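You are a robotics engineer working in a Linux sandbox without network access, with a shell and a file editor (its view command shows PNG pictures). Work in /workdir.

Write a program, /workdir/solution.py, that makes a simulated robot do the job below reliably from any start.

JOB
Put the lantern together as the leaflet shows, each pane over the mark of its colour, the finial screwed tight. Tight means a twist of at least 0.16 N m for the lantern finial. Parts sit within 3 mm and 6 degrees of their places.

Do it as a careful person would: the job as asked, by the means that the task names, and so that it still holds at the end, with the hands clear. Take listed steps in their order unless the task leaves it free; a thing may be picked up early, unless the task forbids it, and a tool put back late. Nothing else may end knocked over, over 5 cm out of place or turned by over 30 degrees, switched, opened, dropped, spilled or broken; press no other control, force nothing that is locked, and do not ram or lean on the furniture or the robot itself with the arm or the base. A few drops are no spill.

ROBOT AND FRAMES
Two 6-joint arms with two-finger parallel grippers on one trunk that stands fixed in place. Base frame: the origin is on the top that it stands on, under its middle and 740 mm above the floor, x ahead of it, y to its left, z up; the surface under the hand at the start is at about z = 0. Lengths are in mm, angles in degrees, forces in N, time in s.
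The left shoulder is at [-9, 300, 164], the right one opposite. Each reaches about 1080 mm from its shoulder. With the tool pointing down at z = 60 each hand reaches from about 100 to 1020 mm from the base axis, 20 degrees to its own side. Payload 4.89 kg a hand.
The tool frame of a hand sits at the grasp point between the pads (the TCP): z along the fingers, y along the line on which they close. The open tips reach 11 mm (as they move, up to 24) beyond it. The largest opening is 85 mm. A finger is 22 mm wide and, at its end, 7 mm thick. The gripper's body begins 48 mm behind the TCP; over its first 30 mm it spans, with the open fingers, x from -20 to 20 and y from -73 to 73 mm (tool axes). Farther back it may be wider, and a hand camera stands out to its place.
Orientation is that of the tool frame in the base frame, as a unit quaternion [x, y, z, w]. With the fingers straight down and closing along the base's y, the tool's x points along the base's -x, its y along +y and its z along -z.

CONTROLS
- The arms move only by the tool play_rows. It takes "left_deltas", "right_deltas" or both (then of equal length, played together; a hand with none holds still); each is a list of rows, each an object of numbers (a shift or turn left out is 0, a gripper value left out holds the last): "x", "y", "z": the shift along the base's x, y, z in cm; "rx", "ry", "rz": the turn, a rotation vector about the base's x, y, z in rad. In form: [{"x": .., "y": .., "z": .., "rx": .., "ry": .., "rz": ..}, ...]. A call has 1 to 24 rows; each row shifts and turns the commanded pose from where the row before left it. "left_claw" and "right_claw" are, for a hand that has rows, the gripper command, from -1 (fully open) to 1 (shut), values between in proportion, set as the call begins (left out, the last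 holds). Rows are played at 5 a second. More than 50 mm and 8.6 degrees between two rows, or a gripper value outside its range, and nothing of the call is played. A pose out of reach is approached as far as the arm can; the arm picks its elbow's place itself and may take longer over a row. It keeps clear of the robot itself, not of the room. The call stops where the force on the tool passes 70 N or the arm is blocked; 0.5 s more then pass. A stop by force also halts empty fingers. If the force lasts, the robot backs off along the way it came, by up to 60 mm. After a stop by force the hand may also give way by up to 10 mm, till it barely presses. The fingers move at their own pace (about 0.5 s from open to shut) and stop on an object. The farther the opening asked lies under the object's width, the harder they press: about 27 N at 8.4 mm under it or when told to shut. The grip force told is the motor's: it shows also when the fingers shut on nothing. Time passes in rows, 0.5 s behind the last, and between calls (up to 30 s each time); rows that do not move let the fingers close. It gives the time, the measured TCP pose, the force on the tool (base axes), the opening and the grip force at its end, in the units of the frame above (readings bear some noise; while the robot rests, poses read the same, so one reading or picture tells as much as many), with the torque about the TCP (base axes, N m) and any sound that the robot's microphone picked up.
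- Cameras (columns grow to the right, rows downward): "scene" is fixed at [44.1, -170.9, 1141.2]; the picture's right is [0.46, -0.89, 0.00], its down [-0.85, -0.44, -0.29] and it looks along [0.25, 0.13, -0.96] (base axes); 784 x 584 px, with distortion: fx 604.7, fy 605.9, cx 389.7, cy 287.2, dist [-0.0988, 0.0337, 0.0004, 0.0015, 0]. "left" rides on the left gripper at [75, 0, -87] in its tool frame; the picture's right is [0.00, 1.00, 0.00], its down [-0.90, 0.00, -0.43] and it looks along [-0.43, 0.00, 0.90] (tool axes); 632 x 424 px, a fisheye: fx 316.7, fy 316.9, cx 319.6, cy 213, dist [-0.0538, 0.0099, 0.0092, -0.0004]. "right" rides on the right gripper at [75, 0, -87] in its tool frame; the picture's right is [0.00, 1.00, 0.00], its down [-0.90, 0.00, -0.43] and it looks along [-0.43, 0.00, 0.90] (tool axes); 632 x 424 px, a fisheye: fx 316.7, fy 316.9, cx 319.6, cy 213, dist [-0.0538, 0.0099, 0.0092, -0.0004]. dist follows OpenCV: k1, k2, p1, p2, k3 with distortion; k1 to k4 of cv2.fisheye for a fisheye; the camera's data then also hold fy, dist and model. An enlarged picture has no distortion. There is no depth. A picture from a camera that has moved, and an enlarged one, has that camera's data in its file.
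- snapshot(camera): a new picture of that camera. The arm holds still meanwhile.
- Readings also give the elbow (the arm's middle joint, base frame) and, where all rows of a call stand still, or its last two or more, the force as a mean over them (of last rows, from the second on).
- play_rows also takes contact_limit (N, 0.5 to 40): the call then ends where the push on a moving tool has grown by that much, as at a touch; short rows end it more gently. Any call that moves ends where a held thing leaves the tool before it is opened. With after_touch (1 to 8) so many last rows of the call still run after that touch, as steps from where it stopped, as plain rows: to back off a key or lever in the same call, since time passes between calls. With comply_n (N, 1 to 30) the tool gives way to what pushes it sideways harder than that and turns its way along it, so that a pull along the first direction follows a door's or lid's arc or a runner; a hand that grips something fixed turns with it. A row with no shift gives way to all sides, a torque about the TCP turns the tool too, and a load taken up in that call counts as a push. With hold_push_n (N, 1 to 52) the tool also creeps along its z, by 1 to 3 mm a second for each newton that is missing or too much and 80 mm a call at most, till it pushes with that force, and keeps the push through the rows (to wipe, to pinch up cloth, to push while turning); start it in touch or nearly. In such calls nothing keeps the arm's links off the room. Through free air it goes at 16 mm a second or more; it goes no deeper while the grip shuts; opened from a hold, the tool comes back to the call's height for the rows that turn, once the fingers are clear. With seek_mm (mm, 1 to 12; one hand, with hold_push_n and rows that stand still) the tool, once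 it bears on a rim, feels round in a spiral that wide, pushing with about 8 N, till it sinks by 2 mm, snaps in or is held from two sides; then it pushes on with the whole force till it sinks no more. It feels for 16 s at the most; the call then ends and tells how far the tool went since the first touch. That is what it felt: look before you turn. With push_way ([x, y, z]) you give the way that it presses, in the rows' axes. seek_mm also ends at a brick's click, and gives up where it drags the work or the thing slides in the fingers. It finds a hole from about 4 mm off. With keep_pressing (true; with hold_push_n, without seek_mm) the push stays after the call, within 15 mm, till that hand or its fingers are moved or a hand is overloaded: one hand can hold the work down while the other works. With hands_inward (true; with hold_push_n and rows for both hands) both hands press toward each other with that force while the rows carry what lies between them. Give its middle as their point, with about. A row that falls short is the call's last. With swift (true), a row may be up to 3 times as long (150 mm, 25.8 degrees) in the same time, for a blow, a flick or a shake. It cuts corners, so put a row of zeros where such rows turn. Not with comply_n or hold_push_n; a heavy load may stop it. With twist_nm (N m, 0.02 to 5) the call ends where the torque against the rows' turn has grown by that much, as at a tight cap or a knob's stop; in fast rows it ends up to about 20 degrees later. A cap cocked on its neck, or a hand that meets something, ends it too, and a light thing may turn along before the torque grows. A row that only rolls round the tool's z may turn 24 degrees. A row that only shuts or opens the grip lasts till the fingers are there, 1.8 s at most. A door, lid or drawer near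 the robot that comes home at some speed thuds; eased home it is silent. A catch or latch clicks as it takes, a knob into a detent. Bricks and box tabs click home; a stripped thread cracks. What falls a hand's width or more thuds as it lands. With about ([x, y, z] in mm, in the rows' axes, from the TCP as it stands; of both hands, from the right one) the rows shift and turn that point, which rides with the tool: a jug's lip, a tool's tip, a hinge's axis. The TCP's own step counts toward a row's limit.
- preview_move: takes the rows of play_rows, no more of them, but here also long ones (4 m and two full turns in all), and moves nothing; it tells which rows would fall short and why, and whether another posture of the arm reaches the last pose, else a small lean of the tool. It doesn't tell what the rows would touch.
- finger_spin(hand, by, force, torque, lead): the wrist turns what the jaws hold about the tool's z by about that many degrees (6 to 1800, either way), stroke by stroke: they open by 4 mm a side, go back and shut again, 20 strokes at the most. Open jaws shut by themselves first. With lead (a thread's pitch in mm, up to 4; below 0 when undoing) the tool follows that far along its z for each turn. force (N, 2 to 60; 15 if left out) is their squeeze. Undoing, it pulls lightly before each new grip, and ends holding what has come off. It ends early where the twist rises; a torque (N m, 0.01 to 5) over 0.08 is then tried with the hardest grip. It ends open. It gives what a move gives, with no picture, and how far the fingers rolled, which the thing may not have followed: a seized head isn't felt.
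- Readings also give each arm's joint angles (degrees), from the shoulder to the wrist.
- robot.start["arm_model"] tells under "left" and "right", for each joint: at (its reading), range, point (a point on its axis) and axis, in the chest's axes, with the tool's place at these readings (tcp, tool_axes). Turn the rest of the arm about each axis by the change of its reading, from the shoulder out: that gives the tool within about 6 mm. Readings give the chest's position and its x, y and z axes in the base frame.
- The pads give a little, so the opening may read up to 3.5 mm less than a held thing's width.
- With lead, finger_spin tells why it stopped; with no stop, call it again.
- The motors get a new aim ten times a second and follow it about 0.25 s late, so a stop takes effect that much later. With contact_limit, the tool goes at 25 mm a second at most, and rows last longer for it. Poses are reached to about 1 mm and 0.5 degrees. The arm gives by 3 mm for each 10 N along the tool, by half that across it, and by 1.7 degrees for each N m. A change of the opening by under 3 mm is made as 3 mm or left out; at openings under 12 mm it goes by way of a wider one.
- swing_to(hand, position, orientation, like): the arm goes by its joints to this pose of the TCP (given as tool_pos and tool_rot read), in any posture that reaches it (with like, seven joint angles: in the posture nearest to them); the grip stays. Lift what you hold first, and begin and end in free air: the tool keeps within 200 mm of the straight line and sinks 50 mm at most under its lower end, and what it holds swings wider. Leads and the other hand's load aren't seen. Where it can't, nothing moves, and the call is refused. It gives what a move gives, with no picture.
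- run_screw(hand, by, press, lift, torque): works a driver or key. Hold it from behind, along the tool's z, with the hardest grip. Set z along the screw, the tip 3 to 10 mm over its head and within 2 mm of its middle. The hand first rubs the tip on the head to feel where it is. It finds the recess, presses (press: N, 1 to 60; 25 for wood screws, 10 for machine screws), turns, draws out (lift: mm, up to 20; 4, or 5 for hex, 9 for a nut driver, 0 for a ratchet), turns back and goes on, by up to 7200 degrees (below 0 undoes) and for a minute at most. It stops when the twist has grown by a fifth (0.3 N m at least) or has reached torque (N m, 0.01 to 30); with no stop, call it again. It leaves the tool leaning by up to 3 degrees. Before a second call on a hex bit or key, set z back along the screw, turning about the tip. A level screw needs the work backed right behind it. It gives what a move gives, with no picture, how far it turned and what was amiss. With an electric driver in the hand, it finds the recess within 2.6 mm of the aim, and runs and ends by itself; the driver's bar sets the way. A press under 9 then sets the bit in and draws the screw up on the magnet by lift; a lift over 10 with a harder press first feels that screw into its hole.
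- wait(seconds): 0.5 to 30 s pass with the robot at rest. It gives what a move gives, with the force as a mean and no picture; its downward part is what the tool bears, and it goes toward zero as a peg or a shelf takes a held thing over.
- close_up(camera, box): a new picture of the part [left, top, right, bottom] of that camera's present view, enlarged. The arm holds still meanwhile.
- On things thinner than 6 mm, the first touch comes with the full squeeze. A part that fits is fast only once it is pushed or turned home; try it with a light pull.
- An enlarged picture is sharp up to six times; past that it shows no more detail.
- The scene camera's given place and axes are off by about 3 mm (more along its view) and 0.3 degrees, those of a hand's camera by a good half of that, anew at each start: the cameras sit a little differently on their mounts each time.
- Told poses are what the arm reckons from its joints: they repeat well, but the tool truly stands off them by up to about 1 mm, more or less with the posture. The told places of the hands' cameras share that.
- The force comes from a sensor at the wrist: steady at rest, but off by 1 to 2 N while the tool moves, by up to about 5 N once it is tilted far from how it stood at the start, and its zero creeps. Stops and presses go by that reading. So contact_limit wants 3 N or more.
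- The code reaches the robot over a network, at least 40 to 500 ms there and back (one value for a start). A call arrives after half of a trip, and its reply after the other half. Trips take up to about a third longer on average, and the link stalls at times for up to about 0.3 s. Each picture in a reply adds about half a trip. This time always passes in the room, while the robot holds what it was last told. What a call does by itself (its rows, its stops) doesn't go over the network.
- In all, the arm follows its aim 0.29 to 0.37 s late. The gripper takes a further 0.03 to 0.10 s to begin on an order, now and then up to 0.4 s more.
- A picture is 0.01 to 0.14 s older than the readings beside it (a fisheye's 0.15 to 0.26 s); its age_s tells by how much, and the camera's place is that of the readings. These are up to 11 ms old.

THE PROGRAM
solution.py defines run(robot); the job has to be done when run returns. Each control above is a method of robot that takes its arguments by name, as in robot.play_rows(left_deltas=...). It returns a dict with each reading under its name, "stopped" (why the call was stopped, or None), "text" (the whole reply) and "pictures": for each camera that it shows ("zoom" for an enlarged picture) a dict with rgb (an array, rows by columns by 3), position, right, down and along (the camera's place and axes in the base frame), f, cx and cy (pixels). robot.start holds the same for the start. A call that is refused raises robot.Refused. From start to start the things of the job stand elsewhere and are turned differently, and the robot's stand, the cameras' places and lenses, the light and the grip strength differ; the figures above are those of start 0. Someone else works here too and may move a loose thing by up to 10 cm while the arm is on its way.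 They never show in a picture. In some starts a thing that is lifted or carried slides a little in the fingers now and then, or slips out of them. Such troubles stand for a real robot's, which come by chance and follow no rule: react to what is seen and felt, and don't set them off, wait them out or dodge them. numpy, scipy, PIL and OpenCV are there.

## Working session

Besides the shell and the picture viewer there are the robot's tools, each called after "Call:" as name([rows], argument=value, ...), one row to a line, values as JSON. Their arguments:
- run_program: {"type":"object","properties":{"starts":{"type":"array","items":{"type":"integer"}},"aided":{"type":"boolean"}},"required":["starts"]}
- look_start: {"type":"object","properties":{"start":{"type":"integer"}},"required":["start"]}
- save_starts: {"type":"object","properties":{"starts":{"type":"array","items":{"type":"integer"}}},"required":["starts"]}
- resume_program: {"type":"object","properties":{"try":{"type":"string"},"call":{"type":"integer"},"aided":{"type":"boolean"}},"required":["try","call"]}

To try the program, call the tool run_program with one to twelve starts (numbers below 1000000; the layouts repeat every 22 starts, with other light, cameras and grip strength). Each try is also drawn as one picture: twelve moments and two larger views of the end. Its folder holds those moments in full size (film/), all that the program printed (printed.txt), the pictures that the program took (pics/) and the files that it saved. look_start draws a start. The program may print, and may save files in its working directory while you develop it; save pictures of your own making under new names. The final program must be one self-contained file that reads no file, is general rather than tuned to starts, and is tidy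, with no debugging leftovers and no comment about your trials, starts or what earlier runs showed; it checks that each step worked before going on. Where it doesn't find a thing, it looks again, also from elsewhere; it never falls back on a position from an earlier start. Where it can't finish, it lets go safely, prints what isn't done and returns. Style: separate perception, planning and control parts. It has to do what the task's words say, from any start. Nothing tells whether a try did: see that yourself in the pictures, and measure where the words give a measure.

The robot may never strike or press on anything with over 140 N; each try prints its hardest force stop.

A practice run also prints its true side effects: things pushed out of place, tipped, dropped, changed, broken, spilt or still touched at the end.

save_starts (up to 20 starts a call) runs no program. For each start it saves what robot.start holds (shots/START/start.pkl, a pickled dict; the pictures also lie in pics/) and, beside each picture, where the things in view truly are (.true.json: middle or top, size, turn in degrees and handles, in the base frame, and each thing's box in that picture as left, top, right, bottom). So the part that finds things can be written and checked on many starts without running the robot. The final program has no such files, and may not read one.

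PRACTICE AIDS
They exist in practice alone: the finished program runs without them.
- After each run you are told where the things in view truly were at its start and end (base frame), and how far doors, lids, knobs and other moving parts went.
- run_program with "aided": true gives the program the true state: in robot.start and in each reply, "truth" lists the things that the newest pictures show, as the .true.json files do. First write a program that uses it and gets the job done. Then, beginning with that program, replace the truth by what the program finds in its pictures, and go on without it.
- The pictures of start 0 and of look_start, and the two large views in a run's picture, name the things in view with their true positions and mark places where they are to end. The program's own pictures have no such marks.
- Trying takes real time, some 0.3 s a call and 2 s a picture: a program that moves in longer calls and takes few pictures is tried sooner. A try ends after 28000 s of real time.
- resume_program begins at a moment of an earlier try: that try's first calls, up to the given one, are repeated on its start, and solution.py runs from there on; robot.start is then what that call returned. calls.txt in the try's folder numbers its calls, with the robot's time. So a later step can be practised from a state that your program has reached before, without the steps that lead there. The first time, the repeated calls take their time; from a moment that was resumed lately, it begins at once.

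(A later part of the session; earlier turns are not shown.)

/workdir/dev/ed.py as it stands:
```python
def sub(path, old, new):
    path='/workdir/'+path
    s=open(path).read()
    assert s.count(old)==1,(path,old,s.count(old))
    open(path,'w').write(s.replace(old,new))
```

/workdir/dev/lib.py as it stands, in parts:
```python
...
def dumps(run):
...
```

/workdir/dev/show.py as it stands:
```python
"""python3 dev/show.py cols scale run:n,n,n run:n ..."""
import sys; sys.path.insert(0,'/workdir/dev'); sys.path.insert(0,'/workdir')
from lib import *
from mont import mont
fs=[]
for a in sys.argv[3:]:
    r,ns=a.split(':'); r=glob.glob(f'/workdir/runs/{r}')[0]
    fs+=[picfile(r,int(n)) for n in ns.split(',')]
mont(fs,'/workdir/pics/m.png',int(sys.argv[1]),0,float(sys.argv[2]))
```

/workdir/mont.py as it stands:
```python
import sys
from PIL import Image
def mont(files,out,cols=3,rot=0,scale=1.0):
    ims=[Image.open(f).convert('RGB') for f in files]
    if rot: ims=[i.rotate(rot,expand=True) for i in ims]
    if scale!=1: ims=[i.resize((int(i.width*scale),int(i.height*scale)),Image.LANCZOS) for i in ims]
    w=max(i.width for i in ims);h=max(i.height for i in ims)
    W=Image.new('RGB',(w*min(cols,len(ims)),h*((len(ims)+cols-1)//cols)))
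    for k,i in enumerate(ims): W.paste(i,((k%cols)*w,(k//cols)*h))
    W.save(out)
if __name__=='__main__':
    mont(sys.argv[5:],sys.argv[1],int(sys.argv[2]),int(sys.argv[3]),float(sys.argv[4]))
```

Call:
run_program(starts=[212,215,216,217,218,219], aided=true)

```text
start 212: the program ran to its end; ended at 1252 s after 366 calls; force stops 0; side effects: none; picture: runs/034_start212/film.png
truly, at the start (base frame, mm): lantern frame middle [203.0, -9.0, 58.0], turned 1.0 degrees; lantern pane middle [222.0, -212.0, 58.0], turned -19.0 degrees; lantern pane middle [188.0, 168.0, 58.0], turned -22.0 degrees; lantern roof middle [328.0, 397.0, 61.0], turned -94.0 degrees; lantern pane middle [170.0, 124.0, 58.0], turned -22.0 degrees; lantern pane middle [238.0, -167.0, 58.0], turned -19.0 degrees; lantern candle middle [204.0, -411.0, 36.0], turned -81.0 degrees; lantern pane middle [206.0, 213.0, 58.0], turned -22.0 degrees; lantern pane middle [206.0, -257.0, 58.0], turned -19.0 degrees; lantern pane middle [224.0, 257.0, 58.0], turned -22.0 degrees; candle cup middle [337.0, -337.0, 15.0], turned 133.0 degrees; lantern dome middle [527.0, -378.0, 17.0], turned 96.0 degrees; lantern pane middle [190.0, -303.0, 58.0], turned -19.0 degrees; lantern finial middle [422.0, -150.0, 13.0], turned 55.0 degrees; leaflet middle [578.0, -85.0, 133.0], turned -86.0 degrees; pane holder middle [214.0, -235.0, 14.0], turned -109.0 degrees
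truly, at the end (base frame, mm): lantern frame middle [203.0, -9.0, 58.0], turned 1.0 degrees; lantern pane middle [205.0, -70.0, 70.0], turned 1.0 degrees; lantern pane middle [246.0, 37.0, 70.0], turned -44.0 degrees; lantern roof middle [203.0, -9.0, 168.0], turned 136.0 degrees; lantern pane middle [201.0, 54.0, 70.0], turned 1.0 degrees; lantern pane middle [248.0, -52.0, 70.0], turned 47.0 degrees; lantern candle middle [203.0, -9.0, 65.0], turned 6.0 degrees; lantern pane middle [266.0, -8.0, 70.0], turned 91.0 degrees; lantern pane middle [161.0, -53.0, 70.0], turned -43.0 degrees; lantern pane middle [159.0, 34.0, 70.0], turned 46.0 degrees; candle cup middle [203.0, -8.0, 39.0], turned 91.0 degrees; lantern dome middle [203.0, -9.0, 199.0], turned -169.0 degrees; lantern pane middle [141.0, -10.0, 70.0], turned -89.0 degrees; lantern finial middle [203.0, -9.0, 235.0], turned -119.0 degrees

start 215: the program ran to its end; ended at 1640 s after 556 calls; force stops 0; side effects: none; picture: runs/034_start215/film.png
truly, at the start (base frame, mm): lantern frame middle [356.0, 42.0, 58.0], turned -104.0 degrees; lantern pane middle [267.0, 260.0, 58.0], turned -20.0 degrees; lantern roof middle [360.0, 551.0, 61.0], turned -178.0 degrees; lantern pane middle [251.0, 215.0, 58.0], turned -20.0 degrees; lantern candle middle [327.0, -257.0, 36.0], turned -23.0 degrees; lantern pane middle [283.0, 305.0, 58.0], turned -20.0 degrees; lantern pane middle [195.0, -209.0, 58.0], turned 33.0 degrees; lantern pane middle [299.0, 350.0, 58.0], turned -20.0 degrees; candle cup middle [196.0, -355.0, 15.0], turned 158.0 degrees; lantern dome middle [355.0, -461.0, 17.0], turned 172.0 degrees; lantern pane middle [221.0, -249.0, 58.0], turned 33.0 degrees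; lantern finial middle [334.0, -345.0, 13.0], turned -37.0 degrees; leaflet middle [574.0, -59.0, 133.0], turned -92.0 degrees
truly, at the end (base frame, mm): lantern frame middle [356.0, 42.0, 58.0], turned -104.0 degrees; lantern pane middle [296.0, 56.0, 70.0], turned 76.0 degrees; lantern pane middle [388.0, -10.0, 70.0], turned 31.0 degrees; lantern roof middle [356.0, 42.0, 168.0], turned 121.0 degrees; lantern pane middle [341.0, -18.0, 70.0], turned -14.0 degrees; lantern pane middle [324.0, 95.0, 70.0], turned 31.0 degrees; lantern pane middle [409.0, 73.0, 70.0], turned -59.0 degrees; lantern pane middle [370.0, 102.0, 70.0], turned 166.0 degrees; lantern finial middle [364.0, -93.0, 10.0], turned -98.0 degrees; pane holder middle [275.0, 283.0, 14.0], turned -110.0 degrees
yellow pane: it slipped out of the fingers
finial: it slipped out of the fingers
Stopped: Stuck('the finial is not to be found'). Not fitted: finial.

start 216: the program ran to its end; ended at 813 s after 293 calls; force stops 0; side effects: none; picture: runs/034_start216/film.png
truly, at the start (base frame, mm): lantern frame middle [324.0, -61.0, 58.0], turned 23.0 degrees; lantern pane middle [264.0, -255.0, 58.0], turned 8.0 degrees; lantern pane middle [369.0, 146.0, 58.0], turned -29.0 degrees; lantern roof middle [319.0, 423.0, 61.0], turned 76.0 degrees; lantern pane middle [346.0, 104.0, 58.0], turned -29.0 degrees; lantern pane middle [257.0, -208.0, 58.0], turned 8.0 degrees; lantern candle middle [279.0, -425.0, 36.0], turned -174.0 degrees; lantern pane middle [392.0, 188.0, 58.0], turned -29.0 degrees; lantern pane middle [270.0, -303.0, 58.0], turned 8.0 degrees; lantern pane middle [416.0, 230.0, 58.0], turned -29.0 degrees; candle cup middle [416.0, -220.0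, 15.0], turned -97.0 degrees; lantern dome middle [232.0, -557.0, 17.0], turned -168.0 degrees; lantern pane middle [277.0, -350.0, 58.0], turned 8.0 degrees; lantern finial middle [117.0, -210.0, 13.0], turned 141.0 degrees; leaflet middle [596.0, -156.0, 133.0], turned -86.0 degrees; pane holder middle [381.0, 167.0, 14.0], turned -119.0 degrees
truly, at the end (base frame, mm): lantern frame middle [324.0, -61.0, 58.0], turned 23.0 degrees; lantern pane middle [348.0, -119.0, 70.0], turned 23.0 degrees; lantern pane middle [347.0, -3.0, 70.0], turned -22.0 degrees; lantern roof middle [319.0, 423.0, 61.0], turned 76.0 degrees; lantern pane middle [299.0, -3.0, 70.0], turned 23.0 degrees; lantern pane middle [382.0, -85.0, 70.0], turned 68.0 degrees; lantern candle middle [324.0, -62.0, 65.0], turned -140.0 degrees; lantern pane middle [380.0, -36.0, 70.0], turned -67.0 degrees; lantern pane middle [200.0, -313.0, 27.0], turned -172.0 degrees; lantern pane middle [267.0, -38.0, 70.0], turned -112.0 degrees; candle cup middle [324.0, -61.0, 39.0], turned -60.0 degrees; lantern dome middle [232.0, -557.0, 17.0], turned -168.0 degrees; lantern pane middle [266.0, -86.0, 70.0], turned -67.0 degrees; lantern finial middle [117.0, -210.0, 13.0], turned 141.0 degrees; leaflet middle [596.0, -156.0, 133.0], turned -86.0 degrees; pane holder middle [267.0, -278.0, 14.0], turned -82.0 degrees
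blue pane: it slipped out of the fingers
Stopped: Stuck('no blue pane is to be found'). Not fitted: blue pane, roof, dome, finial.

start 217: the program ran to its end; ended at 1138 s after 345 calls; force stops 0; side effects: none; picture: runs/034_start217/film.png
truly, at the start (base frame, mm): lantern frame middle [336.0, 207.0, 58.0], turned -109.0 degrees; lantern pane middle [173.0, -16.0, 58.0], turned -34.0 degrees; lantern pane middle [387.0, 399.0, 58.0], turned 37.0 degrees; lantern roof middle [220.0, 687.0, 61.0], turned -71.0 degrees; lantern pane middle [416.0, 360.0, 58.0], turned 37.0 degrees; lantern pane middle [200.0, 24.0, 58.0], turned -34.0 degrees; lantern candle middle [360.0, 22.0, 36.0], turned -94.0 degrees; lantern pane middle [359.0, 437.0, 58.0], turned 37.0 degrees; lantern pane middle [147.0, -56.0, 58.0], turned -34.0 degrees; lantern pane middle [330.0, 475.0, 58.0], turned 37.0 degrees; candle cup middle [375.0, -86.0, 15.0], turned 26.0 degrees; lantern dome middle [312.0, -192.0, 17.0], turned 53.0 degrees; lantern pane middle [120.0, -96.0, 58.0], turned -34.0 degrees; lantern finial middle [267.0, -297.0, 13.0], turned -33.0 degrees; pane holder middle [373.0, 418.0, 14.0], turned -53.0 degrees; leaflet middle [613.0, 167.0, 133.0], turned -84.0 degrees
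truly, at the end (base frame, mm): lantern frame middle [336.0, 207.0, 58.0], turned -109.0 degrees; lantern pane middle [395.0, 187.0, 70.0], turned 71.0 degrees; lantern pane middle [309.0, 263.0, 70.0], turned 26.0 degrees; lantern roof middle [336.0, 206.0, 168.0], turned -109.0 degrees; lantern pane middle [279.0, 227.0, 70.0], turned 71.0 degrees; lantern pane middle [392.0, 234.0, 70.0], turned -64.0 degrees; lantern candle middle [337.0, 207.0, 65.0], turned -71.0 degrees; lantern pane middle [317.0, 148.0, 70.0], turned -19.0 degrees; lantern pane middle [363.0, 151.0, 70.0], turned 26.0 degrees; lantern pane middle [281.0, 180.0, 70.0], turned -64.0 degrees; candle cup middle [337.0, 207.0, 39.0], turned 52.0 degrees; lantern dome middle [336.0, 206.0, 199.0], turned 75.0 degrees; lantern pane middle [357.0, 266.0, 70.0], turned -19.0 degrees; lantern finial middle [336.0, 206.0, 235.0], turned 0.0 degrees; pane holder middle [373.0, 418.0, 14.0], turned -53.0 degrees; leaflet middle [613.0, 167.0, 133.0], turned -84.0 degrees

start 218: the program ran to its end; ended at 1137 s after 411 calls; force stops 0; side effects: none; picture: runs/034_start218/film.png
truly, at the start (base frame, mm): lantern frame middle [238.0, 114.0, 58.0], turned 76.0 degrees; lantern pane middle [307.0, -137.0, 58.0], turned 18.0 degrees; lantern pane middle [256.0, 328.0, 58.0], turned 14.0 degrees; lantern roof middle [311.0, 629.0, 61.0], turned -99.0 degrees; lantern pane middle [267.0, 281.0, 58.0], turned 14.0 degrees; lantern pane middle [292.0, -91.0, 58.0], turned 18.0 degrees; lantern candle middle [185.0, -287.0, 36.0], turned -93.0 degrees; lantern pane middle [245.0, 375.0, 58.0], turned 14.0 degrees; lantern pane middle [322.0, -182.0, 58.0], turned 18.0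 degrees; lantern pane middle [233.0, 421.0, 58.0], turned 14.0 degrees; candle cup middle [106.0, -255.0, 15.0], turned -161.0 degrees; lantern dome middle [274.0, -377.0, 17.0], turned 142.0 degrees; lantern pane middle [337.0, -228.0, 58.0], turned 18.0 degrees; lantern finial middle [450.0, -117.0, 13.0], turned 177.0 degrees; pane holder middle [315.0, -160.0, 14.0], turned -72.0 degrees; leaflet middle [625.0, 198.0, 133.0], turned -97.0 degrees
truly, at the end (base frame, mm): lantern frame middle [238.0, 115.0, 58.0], turned 76.0 degrees; lantern pane middle [298.0, 99.0, 70.0], turned 76.0 degrees; lantern roof middle [238.0, 114.0, 168.0], turned 121.0 degrees; lantern pane middle [179.0, 130.0, 70.0], turned 76.0 degrees; lantern pane middle [270.0, 62.0, 70.0], turned 31.0 degrees; lantern pane middle [292.0, 147.0, 70.0], turned -59.0 degrees; lantern dome middle [238.0, 115.0, 199.0], turned -149.0 degrees; lantern pane middle [222.0, 55.0, 70.0], turned -14.0 degrees; lantern finial middle [394.0, -270.0, 10.0], turned -126.0 degrees; leaflet middle [625.0, 198.0, 133.0], turned -97.0 degrees; pane holder middle [250.0, 351.0, 14.0], turned -76.0 degrees
finial: it slipped out of the fingers
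Stopped: Stuck('no finial is to be found'). Not fitted: finial.

start 219: the program ran to its end; ended at 1206 s after 366 calls; force stops 0; side effects: none; picture: runs/034_start219/film.png
truly, at the start (base frame, mm): lantern frame middle [270.0, -105.0, 58.0], turned -145.0 degrees; lantern pane middle [299.0, -299.0, 58.0], turned -3.0 degrees; lantern pane middle [319.0, 131.0, 58.0], turned -8.0 degrees; lantern roof middle [230.0, 420.0, 61.0], turned -166.0 degrees; lantern pane middle [313.0, 83.0, 58.0], turned -8.0 degrees; lantern pane middle [302.0, -251.0, 58.0], turned -3.0 degrees; lantern candle middle [385.0, -318.0, 36.0], turned 22.0 degrees; lantern pane middle [325.0, 178.0, 58.0], turned -8.0 degrees; lantern pane middle [296.0, -347.0, 58.0], turned -3.0 degrees; lantern pane middle [332.0, 226.0, 58.0], turned -8.0 degrees; candle cup middle [205.0, -316.0, 15.0], turned 27.0 degrees; lantern dome middle [323.0, -616.0, 17.0], turned -71.0 degrees; lantern pane middle [294.0, -395.0, 58.0], turned -3.0 degrees; lantern finial middle [280.0, -471.0, 13.0], turned -6.0 degrees; leaflet middle [559.0, -208.0, 133.0], turned -83.0 degrees; pane holder middle [322.0, 154.0, 14.0], turned -98.0 degrees
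truly, at the end (base frame, mm): lantern frame middle [270.0, -104.0, 58.0], turned -145.0 degrees; lantern pane middle [306.0, -155.0, 70.0], turned 35.0 degrees; lantern pane middle [280.0, -44.0, 70.0], turned -10.0 degrees; lantern roof middle [270.0, -105.0, 168.0], turned 169.0 degrees; lantern pane middle [235.0, -54.0, 70.0], turned 35.0 degrees; lantern pane middle [330.0, -115.0, 70.0], turned 80.0 degrees; lantern candle middle [270.0, -104.0, 65.0], turned 27.0 degrees; lantern pane middle [321.0, -69.0, 70.0], turned -55.0 degrees; lantern pane middle [259.0, -165.0, 70.0], turned -10.0 degrees; lantern pane middle [208.0, -93.0, 70.0], turned 80.0 degrees; candle cup middle [270.0, -105.0, 39.0], turned 19.0 degrees; lantern dome middle [270.0, -104.0, 199.0], turned 28.0 degrees; lantern pane middle [219.0, -140.0, 70.0], turned -55.0 degrees; lantern finial middle [270.0, -105.0, 235.0], turned 141.0 degrees; leaflet middle [559.0, -208.0, 133.0], turned -83.0 degrees; pane holder middle [298.0, -323.0, 14.0], turned -93.0 degrees
```

```bash
cd /workdir
python3 dev/rev.py runs/034_* | cut -c1-190 | awk 'length>0' | head -150
```

```text
===== runs/034_start212 [366] END t=2084
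[56] survey done; bad searches 6
[56]cup:l [76]candle:l [96]red:l [121]red:r [142]yellow:r [163]yellow:r [188]green:r [212]green:l [236]blue:l [257]blue:l [278]roof:l [301]dome:r [323]finial:l50~ [342]finial:r
===== runs/034_start215 [556] END t=2171
[59] survey done; bad searches 7
[143]   sink h4.3 red pane
[154]   STOP play_rows stopped in row 5 (left hand): the held thing left the tool; the commanded pose is now the measured one None
[154]   !slide Setback it slipped out of the fingers
[154]   !_fetch Setback it slipped out of the fingers
[205]   sink h4.1 yellow pane
[301]   sink h7.5 blue pane
[320]   in_hand d[0.8, -0.6, -4.8, -0.2, -0.7, -0.1] roof [356.8, 41.4, 232.7] yaw-59.1 lean0.9 s0.83 p0.89 v0.79 m433 GOOD pic320 err[0.8, 0.4, -0.3] T(yaw121 tilt1)
[377]   STOP play_rows stopped in row 5 (left hand): the held thing left the tool; the commanded pose is now the measured one None
[377]   !try_to_go Setback it slipped out of the fingers
[377]   !_place Setback it slipped out of the fingers
[408]   measure finial [356.3, -91.6, 13.0] yaw138.9 lean90.0 s0.33 p0.75 v1.00 m-13 bad pic408 err[-7.7, 1.4, 3.0] T(yaw-98 tilt116)
[412]   measure finial [356.5, -104.4, 12.9] yaw-127.0 lean90.0 s0.29 p0.82 v1.00 m-21 bad pic412 err[-7.5, -11.4, 2.9] T(yaw-98 tilt116)
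[418]   measure finial [365.0, -93.7, 12.8] yaw51.6 lean90.0 s0.33 p0.97 v1.00 m-14 bad pic418 err[1.0, -0.7, 2.8] T(yaw-98 tilt116)
[423]   measure finial [364.1, -92.9, 12.9] yaw58.2 lean90.0 s0.37 p0.97 v1.00 m-5 bad pic423 err[0.1, 0.1, 2.9] T(yaw-98 tilt116)
[428]   measure finial [368.1, -93.7, 13.0] yaw36.8 lean90.0 s0.40 p0.76 v0.88 m-1 bad pic428 err[4.1, -0.7, 3.0] T(yaw-98 tilt116)
[434]   measure finial [362.3, -100.8, 13.0] yaw25.6 lean90.0 s0.25 p0.89 v1.00 m-32 bad pic434 err[-1.7, -7.8, 3.0] T(yaw-98 tilt116)
[554]   !_fetch Stuck the finial is not to be found
[554]   !fit Stuck the finial is not to be found
[59]cup:l [80]candle:l [100]red:l [121]red:l [146]yellow:l [154]yellow:l [183]yellow:l [208]green:r [231]green:l [255]blue:r [278]blue:l [304]roof:l [327]dome:r [349]finial:r40~ [366]finial:
===== runs/034_start216 [293] END t=1244
[59] survey done; bad searches 1
[248]   sink h3.6 blue pane
[258]   STOP play_rows stopped in row 5 (left hand): the held thing left the tool; the commanded pose is now the measured one None
[258]   !slide Setback it slipped out of the fingers
[258]   !_fetch Setback it slipped out of the fingers
[290]   !_fetch Stuck no blue pane is to be found
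[290]   !fit Stuck no blue pane is to be found
[59]cup:r [78]candle:l [100]red:l [122]red:r [143]yellow:r [165]yellow:r [187]green:l [209]green:l [229]blue:l [251]blue:l
===== runs/034_start217 [345] END t=1939
[55] survey done; bad searches 4
[55]cup:l [76]candle:l [95]red:l [116]red:l [137]yellow:l [158]yellow:l [178]green:l [198]green:l [219]blue:l [241]blue:l [261]roof:l [282]dome:l [303]finial:r40~ [319]finial:l
===== runs/034_start218 [411] END t=1673
[62] survey done; bad searches 8
[273]   sink h2.5 blue pane
[345]   STOP play_rows stopped in row 7 (left hand): the held thing left the tool; the commanded pose is now the measured one None
[345]   !try_to_go Setback it slipped out of the fingers
[345]   !_place Setback it slipped out of the fingers
[409]   !_fetch Stuck no finial is to be found
[409]   !fit Stuck no finial is to be found
[62]cup:l [82]candle:l [102]red:l [124]red:r [149]yellow:r [173]yellow:r [193]green:r [214]green:r [234]blue:r [255]blue:r [276]roof:l [299]dome:l [319]finial:r50~ [335]finial:l
===== runs/034_start219 [366] END t=2003
[62] survey done; bad searches 8
[294]   in_hand d[5.9, -0.2, -3.0, -0.1, -4.8, 0.3] roof [270.5, -104.9, 233.9] yaw35.6 lean4.6 s0.38 p0.94 v0.81 m-18 bad pic294 err[-0.5, 0.1, -2.1] T(yaw168 tilt9)
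[335]   in_hand d[1.6, -1.0, 0.1, -0.0, -0.1, -0.1] finial [469.3, 137.4, 89.3] yaw-60.3 lean0.2 s0.89 p0.98 v0.91 m99 GOOD pic335 err[0.3, -2.6, -0.7] T(yaw119 tilt0)
[62]cup:l [82]candle:r [104]red:l [126]red:r [147]yellow:r [168]yellow:r [193]green:l [216]green:l [236]blue:l [257]blue:l [277]roof:r [303]dome:r [324]finial:r40~ [341]finial:r
```

```bash
cd /workdir && sed -n '/^\[146\]/,/^\[183\]/p' runs/034_start215/log.txt | grep -v slot | cut -c1-180 | head -40; echo; sed -n '/^\[251\]/,$p' runs/034_start216/log.txt | grep -v slot | cut -c1-180 | head -40; echo;  sed -n '/^\[335\]/,$p' runs/034_start218/log.txt | cut -c1-180 | head -50
```

```text
[146]   confirm d[0.2, -0.5, -0.4] red pane [296.5, 56.0, 69.1] yaw-104.1 lean0.5 s0.89 p1.00 v0.55 m74 GOOD pic146 err[0.5, 0.0, -0.9] T(yaw76 tilt0)
[146] PICK yellow pane left at [143.0, -129.0, 57.0] tilt0 cost-7 q[67.0, 16.0, 109.0, 125.0, 90.0, -80.0] t=641
[149]   measure rack [182.4, -189.5, 13.4] yaw32.9 lean0.0 s0.92 p1.00 v0.80 m543 GOOD pic149 err[0.4, -0.5, -0.6] T(yaw-57 tilt0)
[152]     feel left touched=False off[0.2, -0.6, -0.7] F[0.5, -0.2, 0.3]
[153]   grip 0 -> 4.0
[154]   STOP play_rows stopped in row 5 (left hand): the held thing left the tool; the commanded pose is now the measured one None
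[154]   !slide Setback it slipped out of the fingers
[154]   !_fetch Setback it slipped out of the fingers
[154] PICK yellow pane left at [300.0, 350.0, 56.0] tilt0 cost-7 q[-16.0, -35.0, 150.0, 115.0, 90.0, -36.0] t=670
[157]   measure rack [275.7, 282.3, 12.5] yaw160.5 lean0.0 s0.88 p1.00 v0.87 m542 GOOD pic157 err[0.7, -0.7, -1.5] T(yaw-110 tilt0)
[158]   slide off[-0.1, 0.2, 0.7] 0.32
[160]     feel left touched=False off[-0.4, 0.2, 0.0] F[0.4, -0.1, 0.3]
[161]   grip 0 -> 4.0
[162]   slide off[0.6, 0.3, -0.7] 0.21
[162] PUT final=True [410.0, 73.0, 24.0] lean0 cost-3 q[29.0, 7.0, 118.0, 125.0, 90.0, -30.0]
[164]   measure frame [356.5, 41.4, 58.0] yaw76.0 lean0.0 s0.96 p1.00 v0.86 m435 GOOD pic164 err[0.5, -0.6, -0.0] T(yaw-104 tilt0)
[166]     feel left touched=False off[-0.3, 0.1, -0.2] F[0.7, 0.2, 0.1]
[172]     feel left touched=True off[-0.4, -0.3, 1.4] F[0.1, 0.5, 0.6]
[172]   sink h-1.6 yellow pane
[173]   grip 13.0 -> 12.8
[174]   slide off[-0.4, -0.3, 0.4] 0.11
[175]   confirm d[-0.3, -0.3, -0.2] yellow pane [409.4, 73.1, 69.3] yaw-59.0 lean0.4 s0.92 p1.00 v0.69 m99 GOOD pic175 err[0.4, 0.1, -0.7] T(yaw-59 tilt0)
[177]   measure rack [180.9, -187.7, 13.3] yaw32.8 lean0.0 s0.90 p1.00 v0.86 m528 GOOD pic177 err[-1.1, 1.3, -0.7] T(yaw-57 tilt0)
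[180]   measure rack [180.9, -187.9, 13.3] yaw32.8 lean0.0 s0.94 p1.00 v0.79 m531 GOOD pic180 err[-1.1, 1.1, -0.7] T(yaw-57 tilt0)
[183]   measure rack [181.4, -187.8, 13.2] yaw32.8 lean0.0 s0.96 p1.00 v0.80 m588 GOOD pic183 err[-0.6, 1.2, -0.8] T(yaw-57 tilt0)

[251]   confirm d[0.1, -0.2, -0.3] blue pane [345.8, -2.6, 69.0] yaw-21.9 lean0.6 s1.00 p1.00 v0.53 m117 GOOD pic251 err[-1.2, 0.4, -1.0] T(yaw-22 tilt0)
[251] PICK blue pane left at [270.0, -302.0, 57.0] tilt0 cost-6 q[64.0, 40.0, 71.0, 111.0, 90.0, 72.0] t=1124
[253]   measure rack [266.2, -277.9, 13.1] yaw8.0 lean0.0 s0.98 p1.00 v0.96 m720 GOOD pic253 err[-0.8, 1.1, -0.9] T(yaw-82 tilt0)
[254]   slide off[0.6, 0.6, 0.3] 0.16
[256]     feel left touched=False off[0.1, -0.2, -0.3] F[0.2, 0.5, 0.1]
[257]   grip 0 -> 4.1
[258]   STOP play_rows stopped in row 5 (left hand): the held thing left the tool; the commanded pose is now the measured one None
[258]   !slide Setback it slipped out of the fingers
[258]   !_fetch Setback it slipped out of the fingers
[260]   measure rack [379.5, 167.4, 12.8] yaw150.8 lean0.0 s0.97 p1.00 v1.00 m739 GOOD pic260 err[-1.5, 0.4, -1.2] T(yaw-119 tilt0)
[263]   measure rack [379.4, 167.2, 12.8] yaw150.9 lean0.0 s0.98 p1.00 v1.00 m749 GOOD pic263 err[-1.6, 0.2, -1.2] T(yaw-119 tilt0)
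[266]   measure rack [379.3, 167.4, 12.8] yaw150.8 lean0.0 s0.98 p1.00 v0.97 m744 GOOD pic266 err[-1.7, 0.4, -1.2] T(yaw-119 tilt0)
[268]   measure rack [267.8, -278.9, 13.1] yaw8.1 lean0.0 s0.97 p1.00 v1.00 m738 GOOD pic268 err[0.8, -0.9, -0.9] T(yaw-82 tilt0)
[271]   measure rack [267.9, -278.6, 13.1] yaw8.0 lean0.0 s0.98 p1.00 v1.00 m756 GOOD pic271 err[0.9, -0.6, -0.9] T(yaw-82 tilt0)
[274]   measure rack [268.0, -278.9, 13.0] yaw8.1 lean0.0 s0.97 p1.00 v0.97 m731 GOOD pic274 err[1.0, -0.9, -1.0] T(yaw-82 tilt0)
[276]   measure rack [379.6, 167.1, 12.7] yaw150.8 lean0.0 s1.00 p1.00 v0.97 m757 GOOD pic276 err[-1.4, 0.1, -1.3] T(yaw-119 tilt0)
[279]   measure rack [379.7, 167.2, 12.7] yaw150.8 lean0.0 s0.98 p1.00 v0.97 m739 GOOD pic279 err[-1.3, 0.2, -1.3] T(yaw-119 tilt0)
[283]   measure rack [379.7, 167.3, 12.6] yaw150.9 lean0.0 s0.97 p1.00 v1.00 m744 GOOD pic283 err[-1.3, 0.3, -1.4] T(yaw-119 tilt0)
[285]   measure rack [268.0, -278.9, 13.0] yaw8.1 lean0.0 s0.97 p1.00 v0.96 m697 GOOD pic285 err[1.0, -0.9, -1.0] T(yaw-82 tilt0)
[288]   measure rack [268.0, -278.7, 13.0] yaw8.1 lean0.0 s0.97 p1.00 v0.97 m724 GOOD pic288 err[1.0, -0.7, -1.0] T(yaw-82 tilt0)
[290]   measure rack [268.0, -278.4, 13.0] yaw8.1 lean0.0 s0.96 p1.00 v1.00 m731 GOOD pic290 err[1.0, -0.4, -1.0] T(yaw-82 tilt0)
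[290]   !_fetch Stuck no blue pane is to be found
[290]   !fit Stuck no blue pane is to be found
[293] END t=1244

[335]   slide off[-0.3, -0.4, -0.2] 0.37
[335] PICK finial left at [470.0, -160.0, 20.0] tilt0 cost-11 q[44.0, 40.0, 84.0, 124.0, 90.0, -1.0] t=1448
[339]   search finial [469.4, -161.5, 19.5] yaw3.3 lean0.0 s0.78 p0.92 v0.94 m94 GOOD pic339 err[-0.6, -0.5, -0.5] T(yaw-35 tilt0)
[339]   measure finial [469.4, -161.5, 19.5] yaw3.3 lean0.0 s0.78 p0.92 v0.94 m94 GOOD pic339 err[-0.6, -0.5, -0.5] T(yaw-35 tilt0)
[340]   slide off[-0.1, -0.4, -0.2] 0.34
[342]     feel left touched=False off[0.2, -0.4, -0.2] F[0.2, 0.0, 0.5]
[343]   grip 0 -> 25.7
[344]   slide off[-0.3, -0.2, -0.3] 0.34
[344] PUT final=True [238.0, 114.0, 216.0] lean0 cost-1 q[38.0, -21.0, 123.0, 101.0, 90.0, -21.0]
[345]   STOP play_rows stopped in row 7 (left hand): the held thing left the tool; the commanded pose is now the measured one None
[345]   !try_to_go Setback it slipped out of the fingers
[345]   !_place Setback it slipped out of the fingers
[349]   search finial [394.6, -270.1, 12.9] yaw-95.9 lean90.0 s0.36 p0.86 v1.00 m-8 bad pic349 err[0.6, -0.1, 2.9] T(yaw-126 tilt116)
[350]   search finial [289.3, 76.3, 19.8] yaw0.0 lean0.0 s0.47 p0.00 v0.04 m0 bad pic350 err[-104.7, 346.3, 9.8] T(yaw-126 tilt116)
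[354]   search finial [395.1, -269.5, 12.9] yaw-87.5 lean90.0 s0.44 p0.91 v1.00 m8 bad pic354 err[1.1, 0.5, 2.9] T(yaw-126 tilt116)
[357]   search finial [393.2, -273.1, 12.9] yaw-101.5 lean90.0 s0.23 p0.72 v0.97 m-35 bad pic357 err[-0.8, -3.1, 2.9] T(yaw-126 tilt116)
[361]   search finial [395.4, -274.3, 13.0] yaw-88.6 lean90.0 s0.24 p0.77 v0.97 m-34 bad pic361 err[1.4, -4.3, 3.0] T(yaw-126 tilt116)
[364]   search finial [393.6, -269.7, 12.9] yaw-103.2 lean90.0 s0.26 p0.79 v1.00 m-28 bad pic364 err[-0.4, 0.3, 2.9] T(yaw-126 tilt116)
[365]   search finial [245.3, 41.4, 13.0] yaw-18.7 lean90.0 s0.80 p0.00 v0.03 m0 bad pic365 err[-148.7, 311.4, 3.0] T(yaw-126 tilt116)
[369]   search finial [393.7, -268.7, 12.9] yaw-109.6 lean90.0 s0.32 p0.84 v1.00 m-15 bad pic369 err[-0.3, 1.3, 2.9] T(yaw-126 tilt116)
[380]   search finial [397.6, -258.0, 13.0] yaw69.8 lean90.0 s0.20 p0.86 v0.58 m-25 bad pic380 err[3.6, 12.0, 3.0] T(yaw-126 tilt116)
[381]   search finial [249.2, 37.1, 13.0] yaw-59.6 lean90.0 s0.18 p0.99 v0.32 m-22 bad pic381 err[-144.8, 307.1, 3.0] T(yaw-126 tilt116)
[384]   search finial [396.3, -268.7, 13.0] yaw-90.6 lean90.0 s0.34 p0.99 v0.82 m-18 bad pic384 err[2.3, 1.3, 3.0] T(yaw-126 tilt116)
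[393]   search finial [256.7, 32.2, 13.0] yaw140.0 lean90.0 s0.19 p0.54 v0.73 m-34 bad pic393 err[-137.3, 302.2, 3.0] T(yaw-126 tilt116)
[406]   search finial [391.7, -253.0, 13.0] yaw118.2 lean90.0 s0.38 p0.90 v0.93 m-8 bad pic406 err[-2.3, 17.0, 3.0] T(yaw-126 tilt116)
[409]   !_fetch Stuck no finial is to be found
[409]   !fit Stuck no finial is to be found
[411] END t=1673
```

View /workdir/runs/034_start216/film.png

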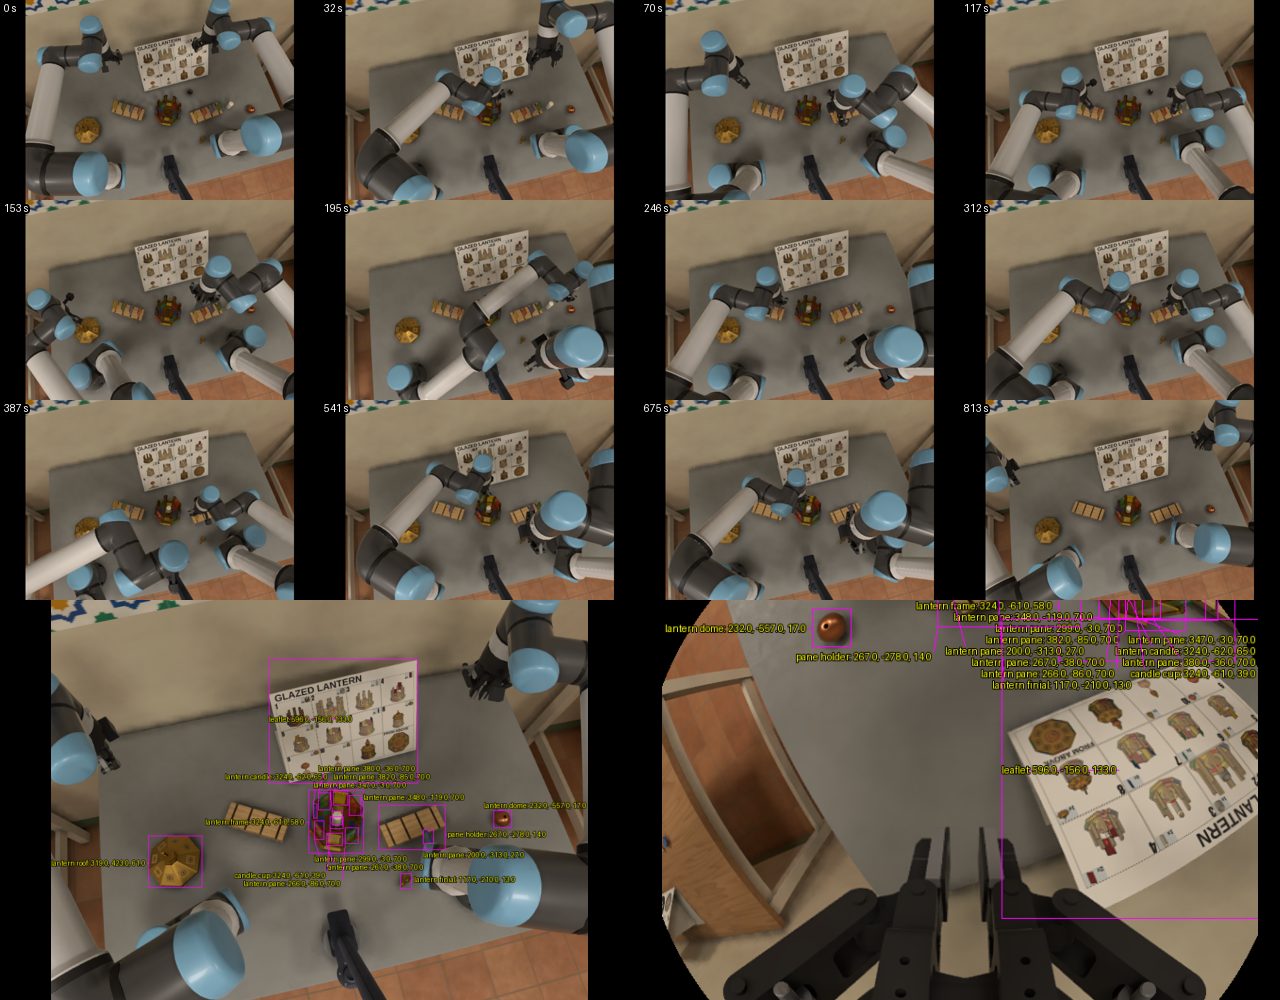

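```bash
cd /workdir && python3 dev/show.py 3 0.8 034_start216:268,271,274 034_start218:349,354 034_start215:423 && python3 - <<'EOF'
exec(open('/workdir/dev/lib2.py').read())
D=dumps('034_start216')
print([t for t in D[274]['truth'] if 'pane' in t['name'] and t['centre'][2]<50])
D=dumps('034_start218')
print([t for t in D[354]['truth'] if 'finial' in t['name']])
EOF
grep -l "left the tool" runs/*/log.txt runs/*/printed.txt runs/*/calls.txt 2>/dev/null | head -30
```

```text
[{'name': 'lantern pane', 'centre': [200.0, -313.0, 27.0], 'size': [40.0, 4.0, 91.0], 'yaw': -172.0, 'tilt': 99, 'foot_top_z': [0.0, 53.0]}, {'name': 'pane holder', 'centre': [267.0, -278.0, 14.0], 'size': [184.0, 68.0, 28.0], 'yaw': -82.0, 'tilt': 0, 'foot_top_z': [0.0, 28.0]}, {'name': 'pane holder', 'centre': [381.0, 167.0, 14.0], 'size': [184.0, 68.0, 28.0], 'yaw': -119.0, 'tilt': 0, 'foot_top_z': [0.0, 28.0]}]
[{'name': 'lantern finial', 'centre': [394.0, -270.0, 10.0], 'size': [26.0, 26.0, 39.0], 'yaw': -126.0, 'tilt': 116, 'foot_top_z': [-13.0, 33.0]}]
runs/024_start2/log.txt
runs/026_start13/log.txt
runs/026_start4/log.txt
runs/032_start183/log.txt
runs/034_start215/log.txt
runs/034_start216/log.txt
runs/034_start218/log.txt
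runs/020_start2/printed.txt
runs/020_start4/printed.txt
runs/020_start5/printed.txt
runs/020_start7/printed.txt
```

View /workdir/pics/m.png

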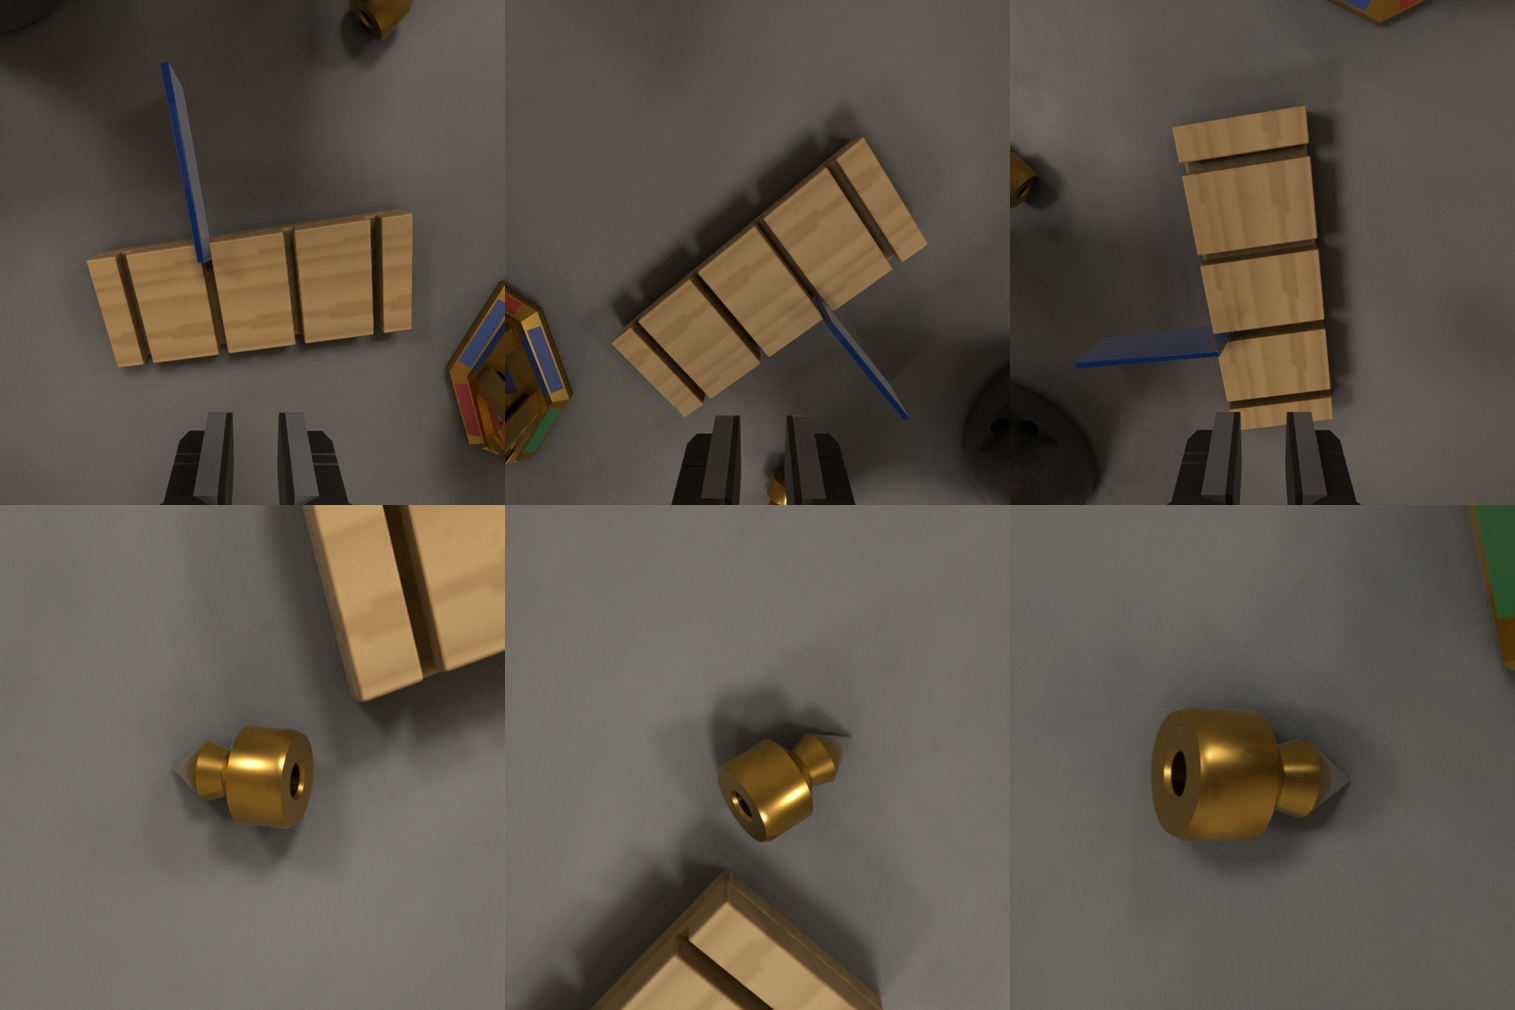

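```bash
cd /workdir && for r in 024_start2 026_start13 026_start4 032_start183 034_start215 034_start216 034_start218; do echo "== $r"; grep -B7 -A6 "left the tool" runs/$r/log.txt | grep -E "PICK|PUT|STOP|search|grip" | cut -c1-170; done; grep -h -B3 -A3 "left the tool" runs/020_start*/printed.txt | cut -c1-200 | head -40; sed -n 256,260p runs/034_start216/calls.txt | cut -c1-400
```

```text
== 024_start2
[238]   grip 13.0 -> 12.7
[240] PICK roof right at [187.0, 151.0, 62.0] tilt0 cost-7 q[64.0, 22.0, 106.0, 127.0, 90.0, 19.0] t=626
[243]   search roof [184.9, 151.5, 60.5] yaw44.9 lean0.0 s0.91 p0.95 v0.94 m622 GOOD pic243 err[-1.1, 0.5, -0.5] T(yaw0 tilt0)
[248]   grip 0 -> 40.0
[249]   STOP play_rows stopped in row 6 (right hand): the held thing left the tool; the commanded pose is now the measured one None
[253]   search roof [189.1, 152.4, 60.6] yaw-1.7 lean0.0 s0.83 p0.97 v0.94 m607 GOOD pic253 err[1.1, 0.4, -0.4] T(yaw-2 tilt0)
[253] PICK roof right at [189.0, 152.0, 61.0] tilt0 cost-7 q[64.0, 22.0, 105.0, 127.0, 90.0, 21.0] t=653
[256]   search roof [186.5, 152.4, 60.5] yaw43.3 lean0.0 s0.89 p0.93 v0.94 m591 GOOD pic256 err[-1.5, 0.4, -0.5] T(yaw-2 tilt0)
== 026_start13
[372]   grip 35.0 -> 35.3
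[373] PICK finial left at [390.0, -60.0, 20.0] tilt0 cost-11 q[42.0, 26.0, 108.0, 135.0, 90.0, -3.0] t=1863
[378]   search finial [391.8, -60.0, 19.5] yaw-1.8 lean0.0 s0.79 p0.94 v0.93 m98 GOOD pic378 err[0.8, -0.0, -0.5] T(yaw1 tilt0)
[382]   grip 0 -> 26.0
[383]   STOP play_rows stopped in row 7 (left hand): the held thing left the tool; the commanded pose is now the measured one None
[387]   search finial [384.3, -98.0, 12.8] yaw-106.0 lean90.0 s0.69 p0.87 v1.00 m65 GOOD pic387 err[0.3, -0.0, -0.2] T(yaw-16 tilt90)
[387] PICK finial left at [384.0, -98.0, 13.0] tilt40 cost19 q[59.0, 50.0, 70.0, 81.0, 124.0, -35.0] t=1901
[389]   search finial [383.8, -97.9, 12.2] yaw-106.0 lean90.0 s0.66 p0.99 v1.00 m59 GOOD pic389 err[-0.2, 0.1, -0.8] T(yaw-16 tilt90)
== 026_start4
[265]   grip 0 -> 4.0
[266]   STOP play_rows stopped in row 5 (right hand): the held thing left the tool; the commanded pose is now the measured one None
[266] PICK green pane left at [293.0, 109.0, 57.0] tilt0 cost-9 q[33.0, -6.0, 134.0, 127.0, 90.0, 26.0] t=1430
== 032_start183
[271]   grip 0 -> 4.0
[272]   STOP play_rows stopped in row 6 (left hand): the held thing left the tool; the commanded pose is now the measured one None
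[272] PICK blue pane right at [186.0, 361.0, 57.0] tilt15 cost9 q[66.0, 45.0, 63.0, 106.0, 75.0, -98.0] t=1181
== 034_start215
[153]   grip 0 -> 4.0
[154]   STOP play_rows stopped in row 5 (left hand): the held thing left the tool; the commanded pose is now the measured one None
[154] PICK yellow pane left at [300.0, 350.0, 56.0] tilt0 cost-7 q[-16.0, -35.0, 150.0, 115.0, 90.0, -36.0] t=670
[366] PICK finial left at [350.0, -160.0, 20.0] tilt0 cost-9 q[51.0, 33.0, 97.0, 130.0, 90.0, 6.0] t=1672
[371]   search finial [349.7, -159.3, 19.5] yaw-2.1 lean0.0 s0.75 p0.93 v0.94 m88 GOOD pic371 err[0.7, -0.3, -0.5] T(yaw135 tilt0)
[375]   grip 0 -> 26.0
[376] PUT final=True [355.0, 42.0, 216.0] lean0 cost-3 q[36.0, -2.0, 108.0, 105.0, 90.0, -8.0]
[377]   STOP play_rows stopped in row 5 (left hand): the held thing left the tool; the commanded pose is now the measured one None
[381]   search finial [356.1, -99.6, 19.7] yaw0.3 lean0.0 s0.41 p0.92 v0.70 m1 bad pic381 err[-7.9, -6.6, 9.7] T(yaw-98 tilt116)
[385]   search finial [348.3, -92.8, 13.0] yaw-85.0 lean90.0 s0.23 p0.62 v0.23 m-6 bad pic385 err[-15.7, 0.2, 3.0] T(yaw-98 tilt116)
[388]   search finial [365.8, -92.0, 12.9] yaw44.5 lean90.0 s0.39 p0.77 v0.92 m-3 bad pic388 err[1.8, 1.0, 2.9] T(yaw-98 tilt116)
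[394]   search finial [366.3, -90.4, 12.9] yaw55.5 lean90.0 s0.29 p0.98 v1.00 m-25 bad pic394 err[2.3, 2.6, 2.9] T(yaw-98 tilt116)
== 034_start216
[257]   grip 0 -> 4.1
[258]   STOP play_rows stopped in row 5 (left hand): the held thing left the tool; the commanded pose is now the measured one None
== 034_start218
[339]   search finial [469.4, -161.5, 19.5] yaw3.3 lean0.0 s0.78 p0.92 v0.94 m94 GOOD pic339 err[-0.6, -0.5, -0.5] T(yaw-35 tilt0)
[343]   grip 0 -> 25.7
[344] PUT final=True [238.0, 114.0, 216.0] lean0 cost-1 q[38.0, -21.0, 123.0, 101.0, 90.0, -21.0]
[345]   STOP play_rows stopped in row 7 (left hand): the held thing left the tool; the commanded pose is now the measured one None
[349]   search finial [394.6, -270.1, 12.9] yaw-95.9 lean90.0 s0.36 p0.86 v1.00 m-8 bad pic349 err[0.6, -0.1, 2.9] T(yaw-126 tilt116)
[350]   search finial [289.3, 76.3, 19.8] yaw0.0 lean0.0 s0.47 p0.00 v0.04 m0 bad pic350 err[-104.7, 346.3, 9.8] T(yaw-126 tilt116)
[354]   search finial [395.1, -269.5, 12.9] yaw-87.5 lean90.0 s0.44 p0.91 v1.00 m8 bad pic354 err[1.1, 0.5, 2.9] T(yaw-126 tilt116)
[357]   search finial [393.2, -273.1, 12.9] yaw-101.5 lean90.0 s0.23 p0.72 v0.97 m-35 bad pic357 err[-0.8, -3.1, 2.9] T(yaw-126 tilt116)
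['pane', 'dome'] dome#3.0 d=[  -0.8 -155.3  128.3   64. ] w=1.9 stopped in row 4 (right hand): the held thing left the tool; the commanded pose is now the measured one 
--
['pane', 'dome'] dome#1.0 d=[  99.  -124.2  130.2   41. ] w=0.0 stopped in row 4 (right hand): the held thing left the tool; the commanded pose is now the measured one 
--
['pane', 'cup'] cup#3.0 d=[-29.7 -34.3 136.3  91. ] w=0.0 stopped in row 4 (left hand): the held thing left the tool; the commanded pose is now the measured one 
--
['pane', 'cup'] cup#2.0 d=[  0.8 -35.6 135.6  90. ] w=0.0 stopped in row 4 (right hand): the held thing left the tool; the commanded pose is now the measured one 
256 709.0 s play_rows
257 711.0 s play_rows
258 712.5 s play_rows
259 716.6 s play_rows
260 716.7 s close_up
```

```bash
cd /workdir && for r in runs/020_start{2,4,5,7}; do echo $r; ls $r; grep -A3 "left the tool" $r/printed.txt | cut -c1-300; done; cat dev/exp7.py | head -60; ls runs/020_start2/film | head -30
```

```text
runs/020_start2
calls.txt
film
film.png
pics
printed.txt
slip1.pkl
slip1.png
solution.py
z.pkl
z.png
['pane', 'dome'] dome#3.0 d=[  -0.8 -155.3  128.3   64. ] w=1.9 stopped in row 4 (right hand): the held thing left the tool; the commanded pose is now the measured one 
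runs/020_start4
calls.txt
film
film.png
pics
printed.txt
slip1.pkl
slip1.png
solution.py
z.pkl
z.png
['pane', 'dome'] dome#1.0 d=[  99.  -124.2  130.2   41. ] w=0.0 stopped in row 4 (right hand): the held thing left the tool; the commanded pose is now the measured one 
runs/020_start5
calls.txt
film
film.png
pics
printed.txt
slip1.pkl
slip1.png
solution.py
z.pkl
z.png
['pane', 'cup'] cup#3.0 d=[-29.7 -34.3 136.3  91. ] w=0.0 stopped in row 4 (left hand): the held thing left the tool; the commanded pose is now the measured one 
runs/020_start7
calls.txt
film
film.png
pics
printed.txt
slip1.pkl
slip1.png
solution.py
z.pkl
z.png
['pane', 'cup'] cup#2.0 d=[  0.8 -35.6 135.6  90. ] w=0.0 stopped in row 4 (right hand): the held thing left the tool; the commanded pose is now the measured one 


def run(robot):
    hands, room = Hands(robot), Room(robot.start)
    mover = Mover(hands, room)
    side = "right"
    def err(goal, tag):
        now = hands.pose(side)
        tip = (now @ shift(z=95))[:3, 3] - (goal @ shift(z=95))[:3, 3]
        rv = Rotation.from_matrix(now[:3, :3] @ goal[:3, :3].T).as_rotvec(degrees=True)
        print(tag, np.round(now[:3, 3] - goal[:3, 3], 1), np.round(rv, 2), 'tip', np.round(tip, 1))
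    for x, y, yaw in ((330, -300, 20), (250, -150, -60), (400, -380, 100)):
        goal = shift(x, y, 400) @ turn("z", yaw) @ FINGERS_DOWN
        hands.move(side, goal); err(goal, 'arrive')
        for k in range(4):
            hands.move(side, goal); err(goal, '  again')
        for k in range(6):
            goal = shift(z=-12) @ goal
            hands.move(side, goal, 1.5, contact_limit=6); err(goal, '  down ')
        for k in range(3):
            goal = shift(z=-12) @ goal
            hands._play(side, [{"z": -0.15}] * 8 + [{}, {}]); err(goal, '  blind')
00_0s.png
01_13s.png
02_26s.png
03_44s.png
04_56s.png
05_68s.png
06_79s.png
07_90s.png
08_102s.png
09_122s.png
10_137s.png
11_153s.png
```

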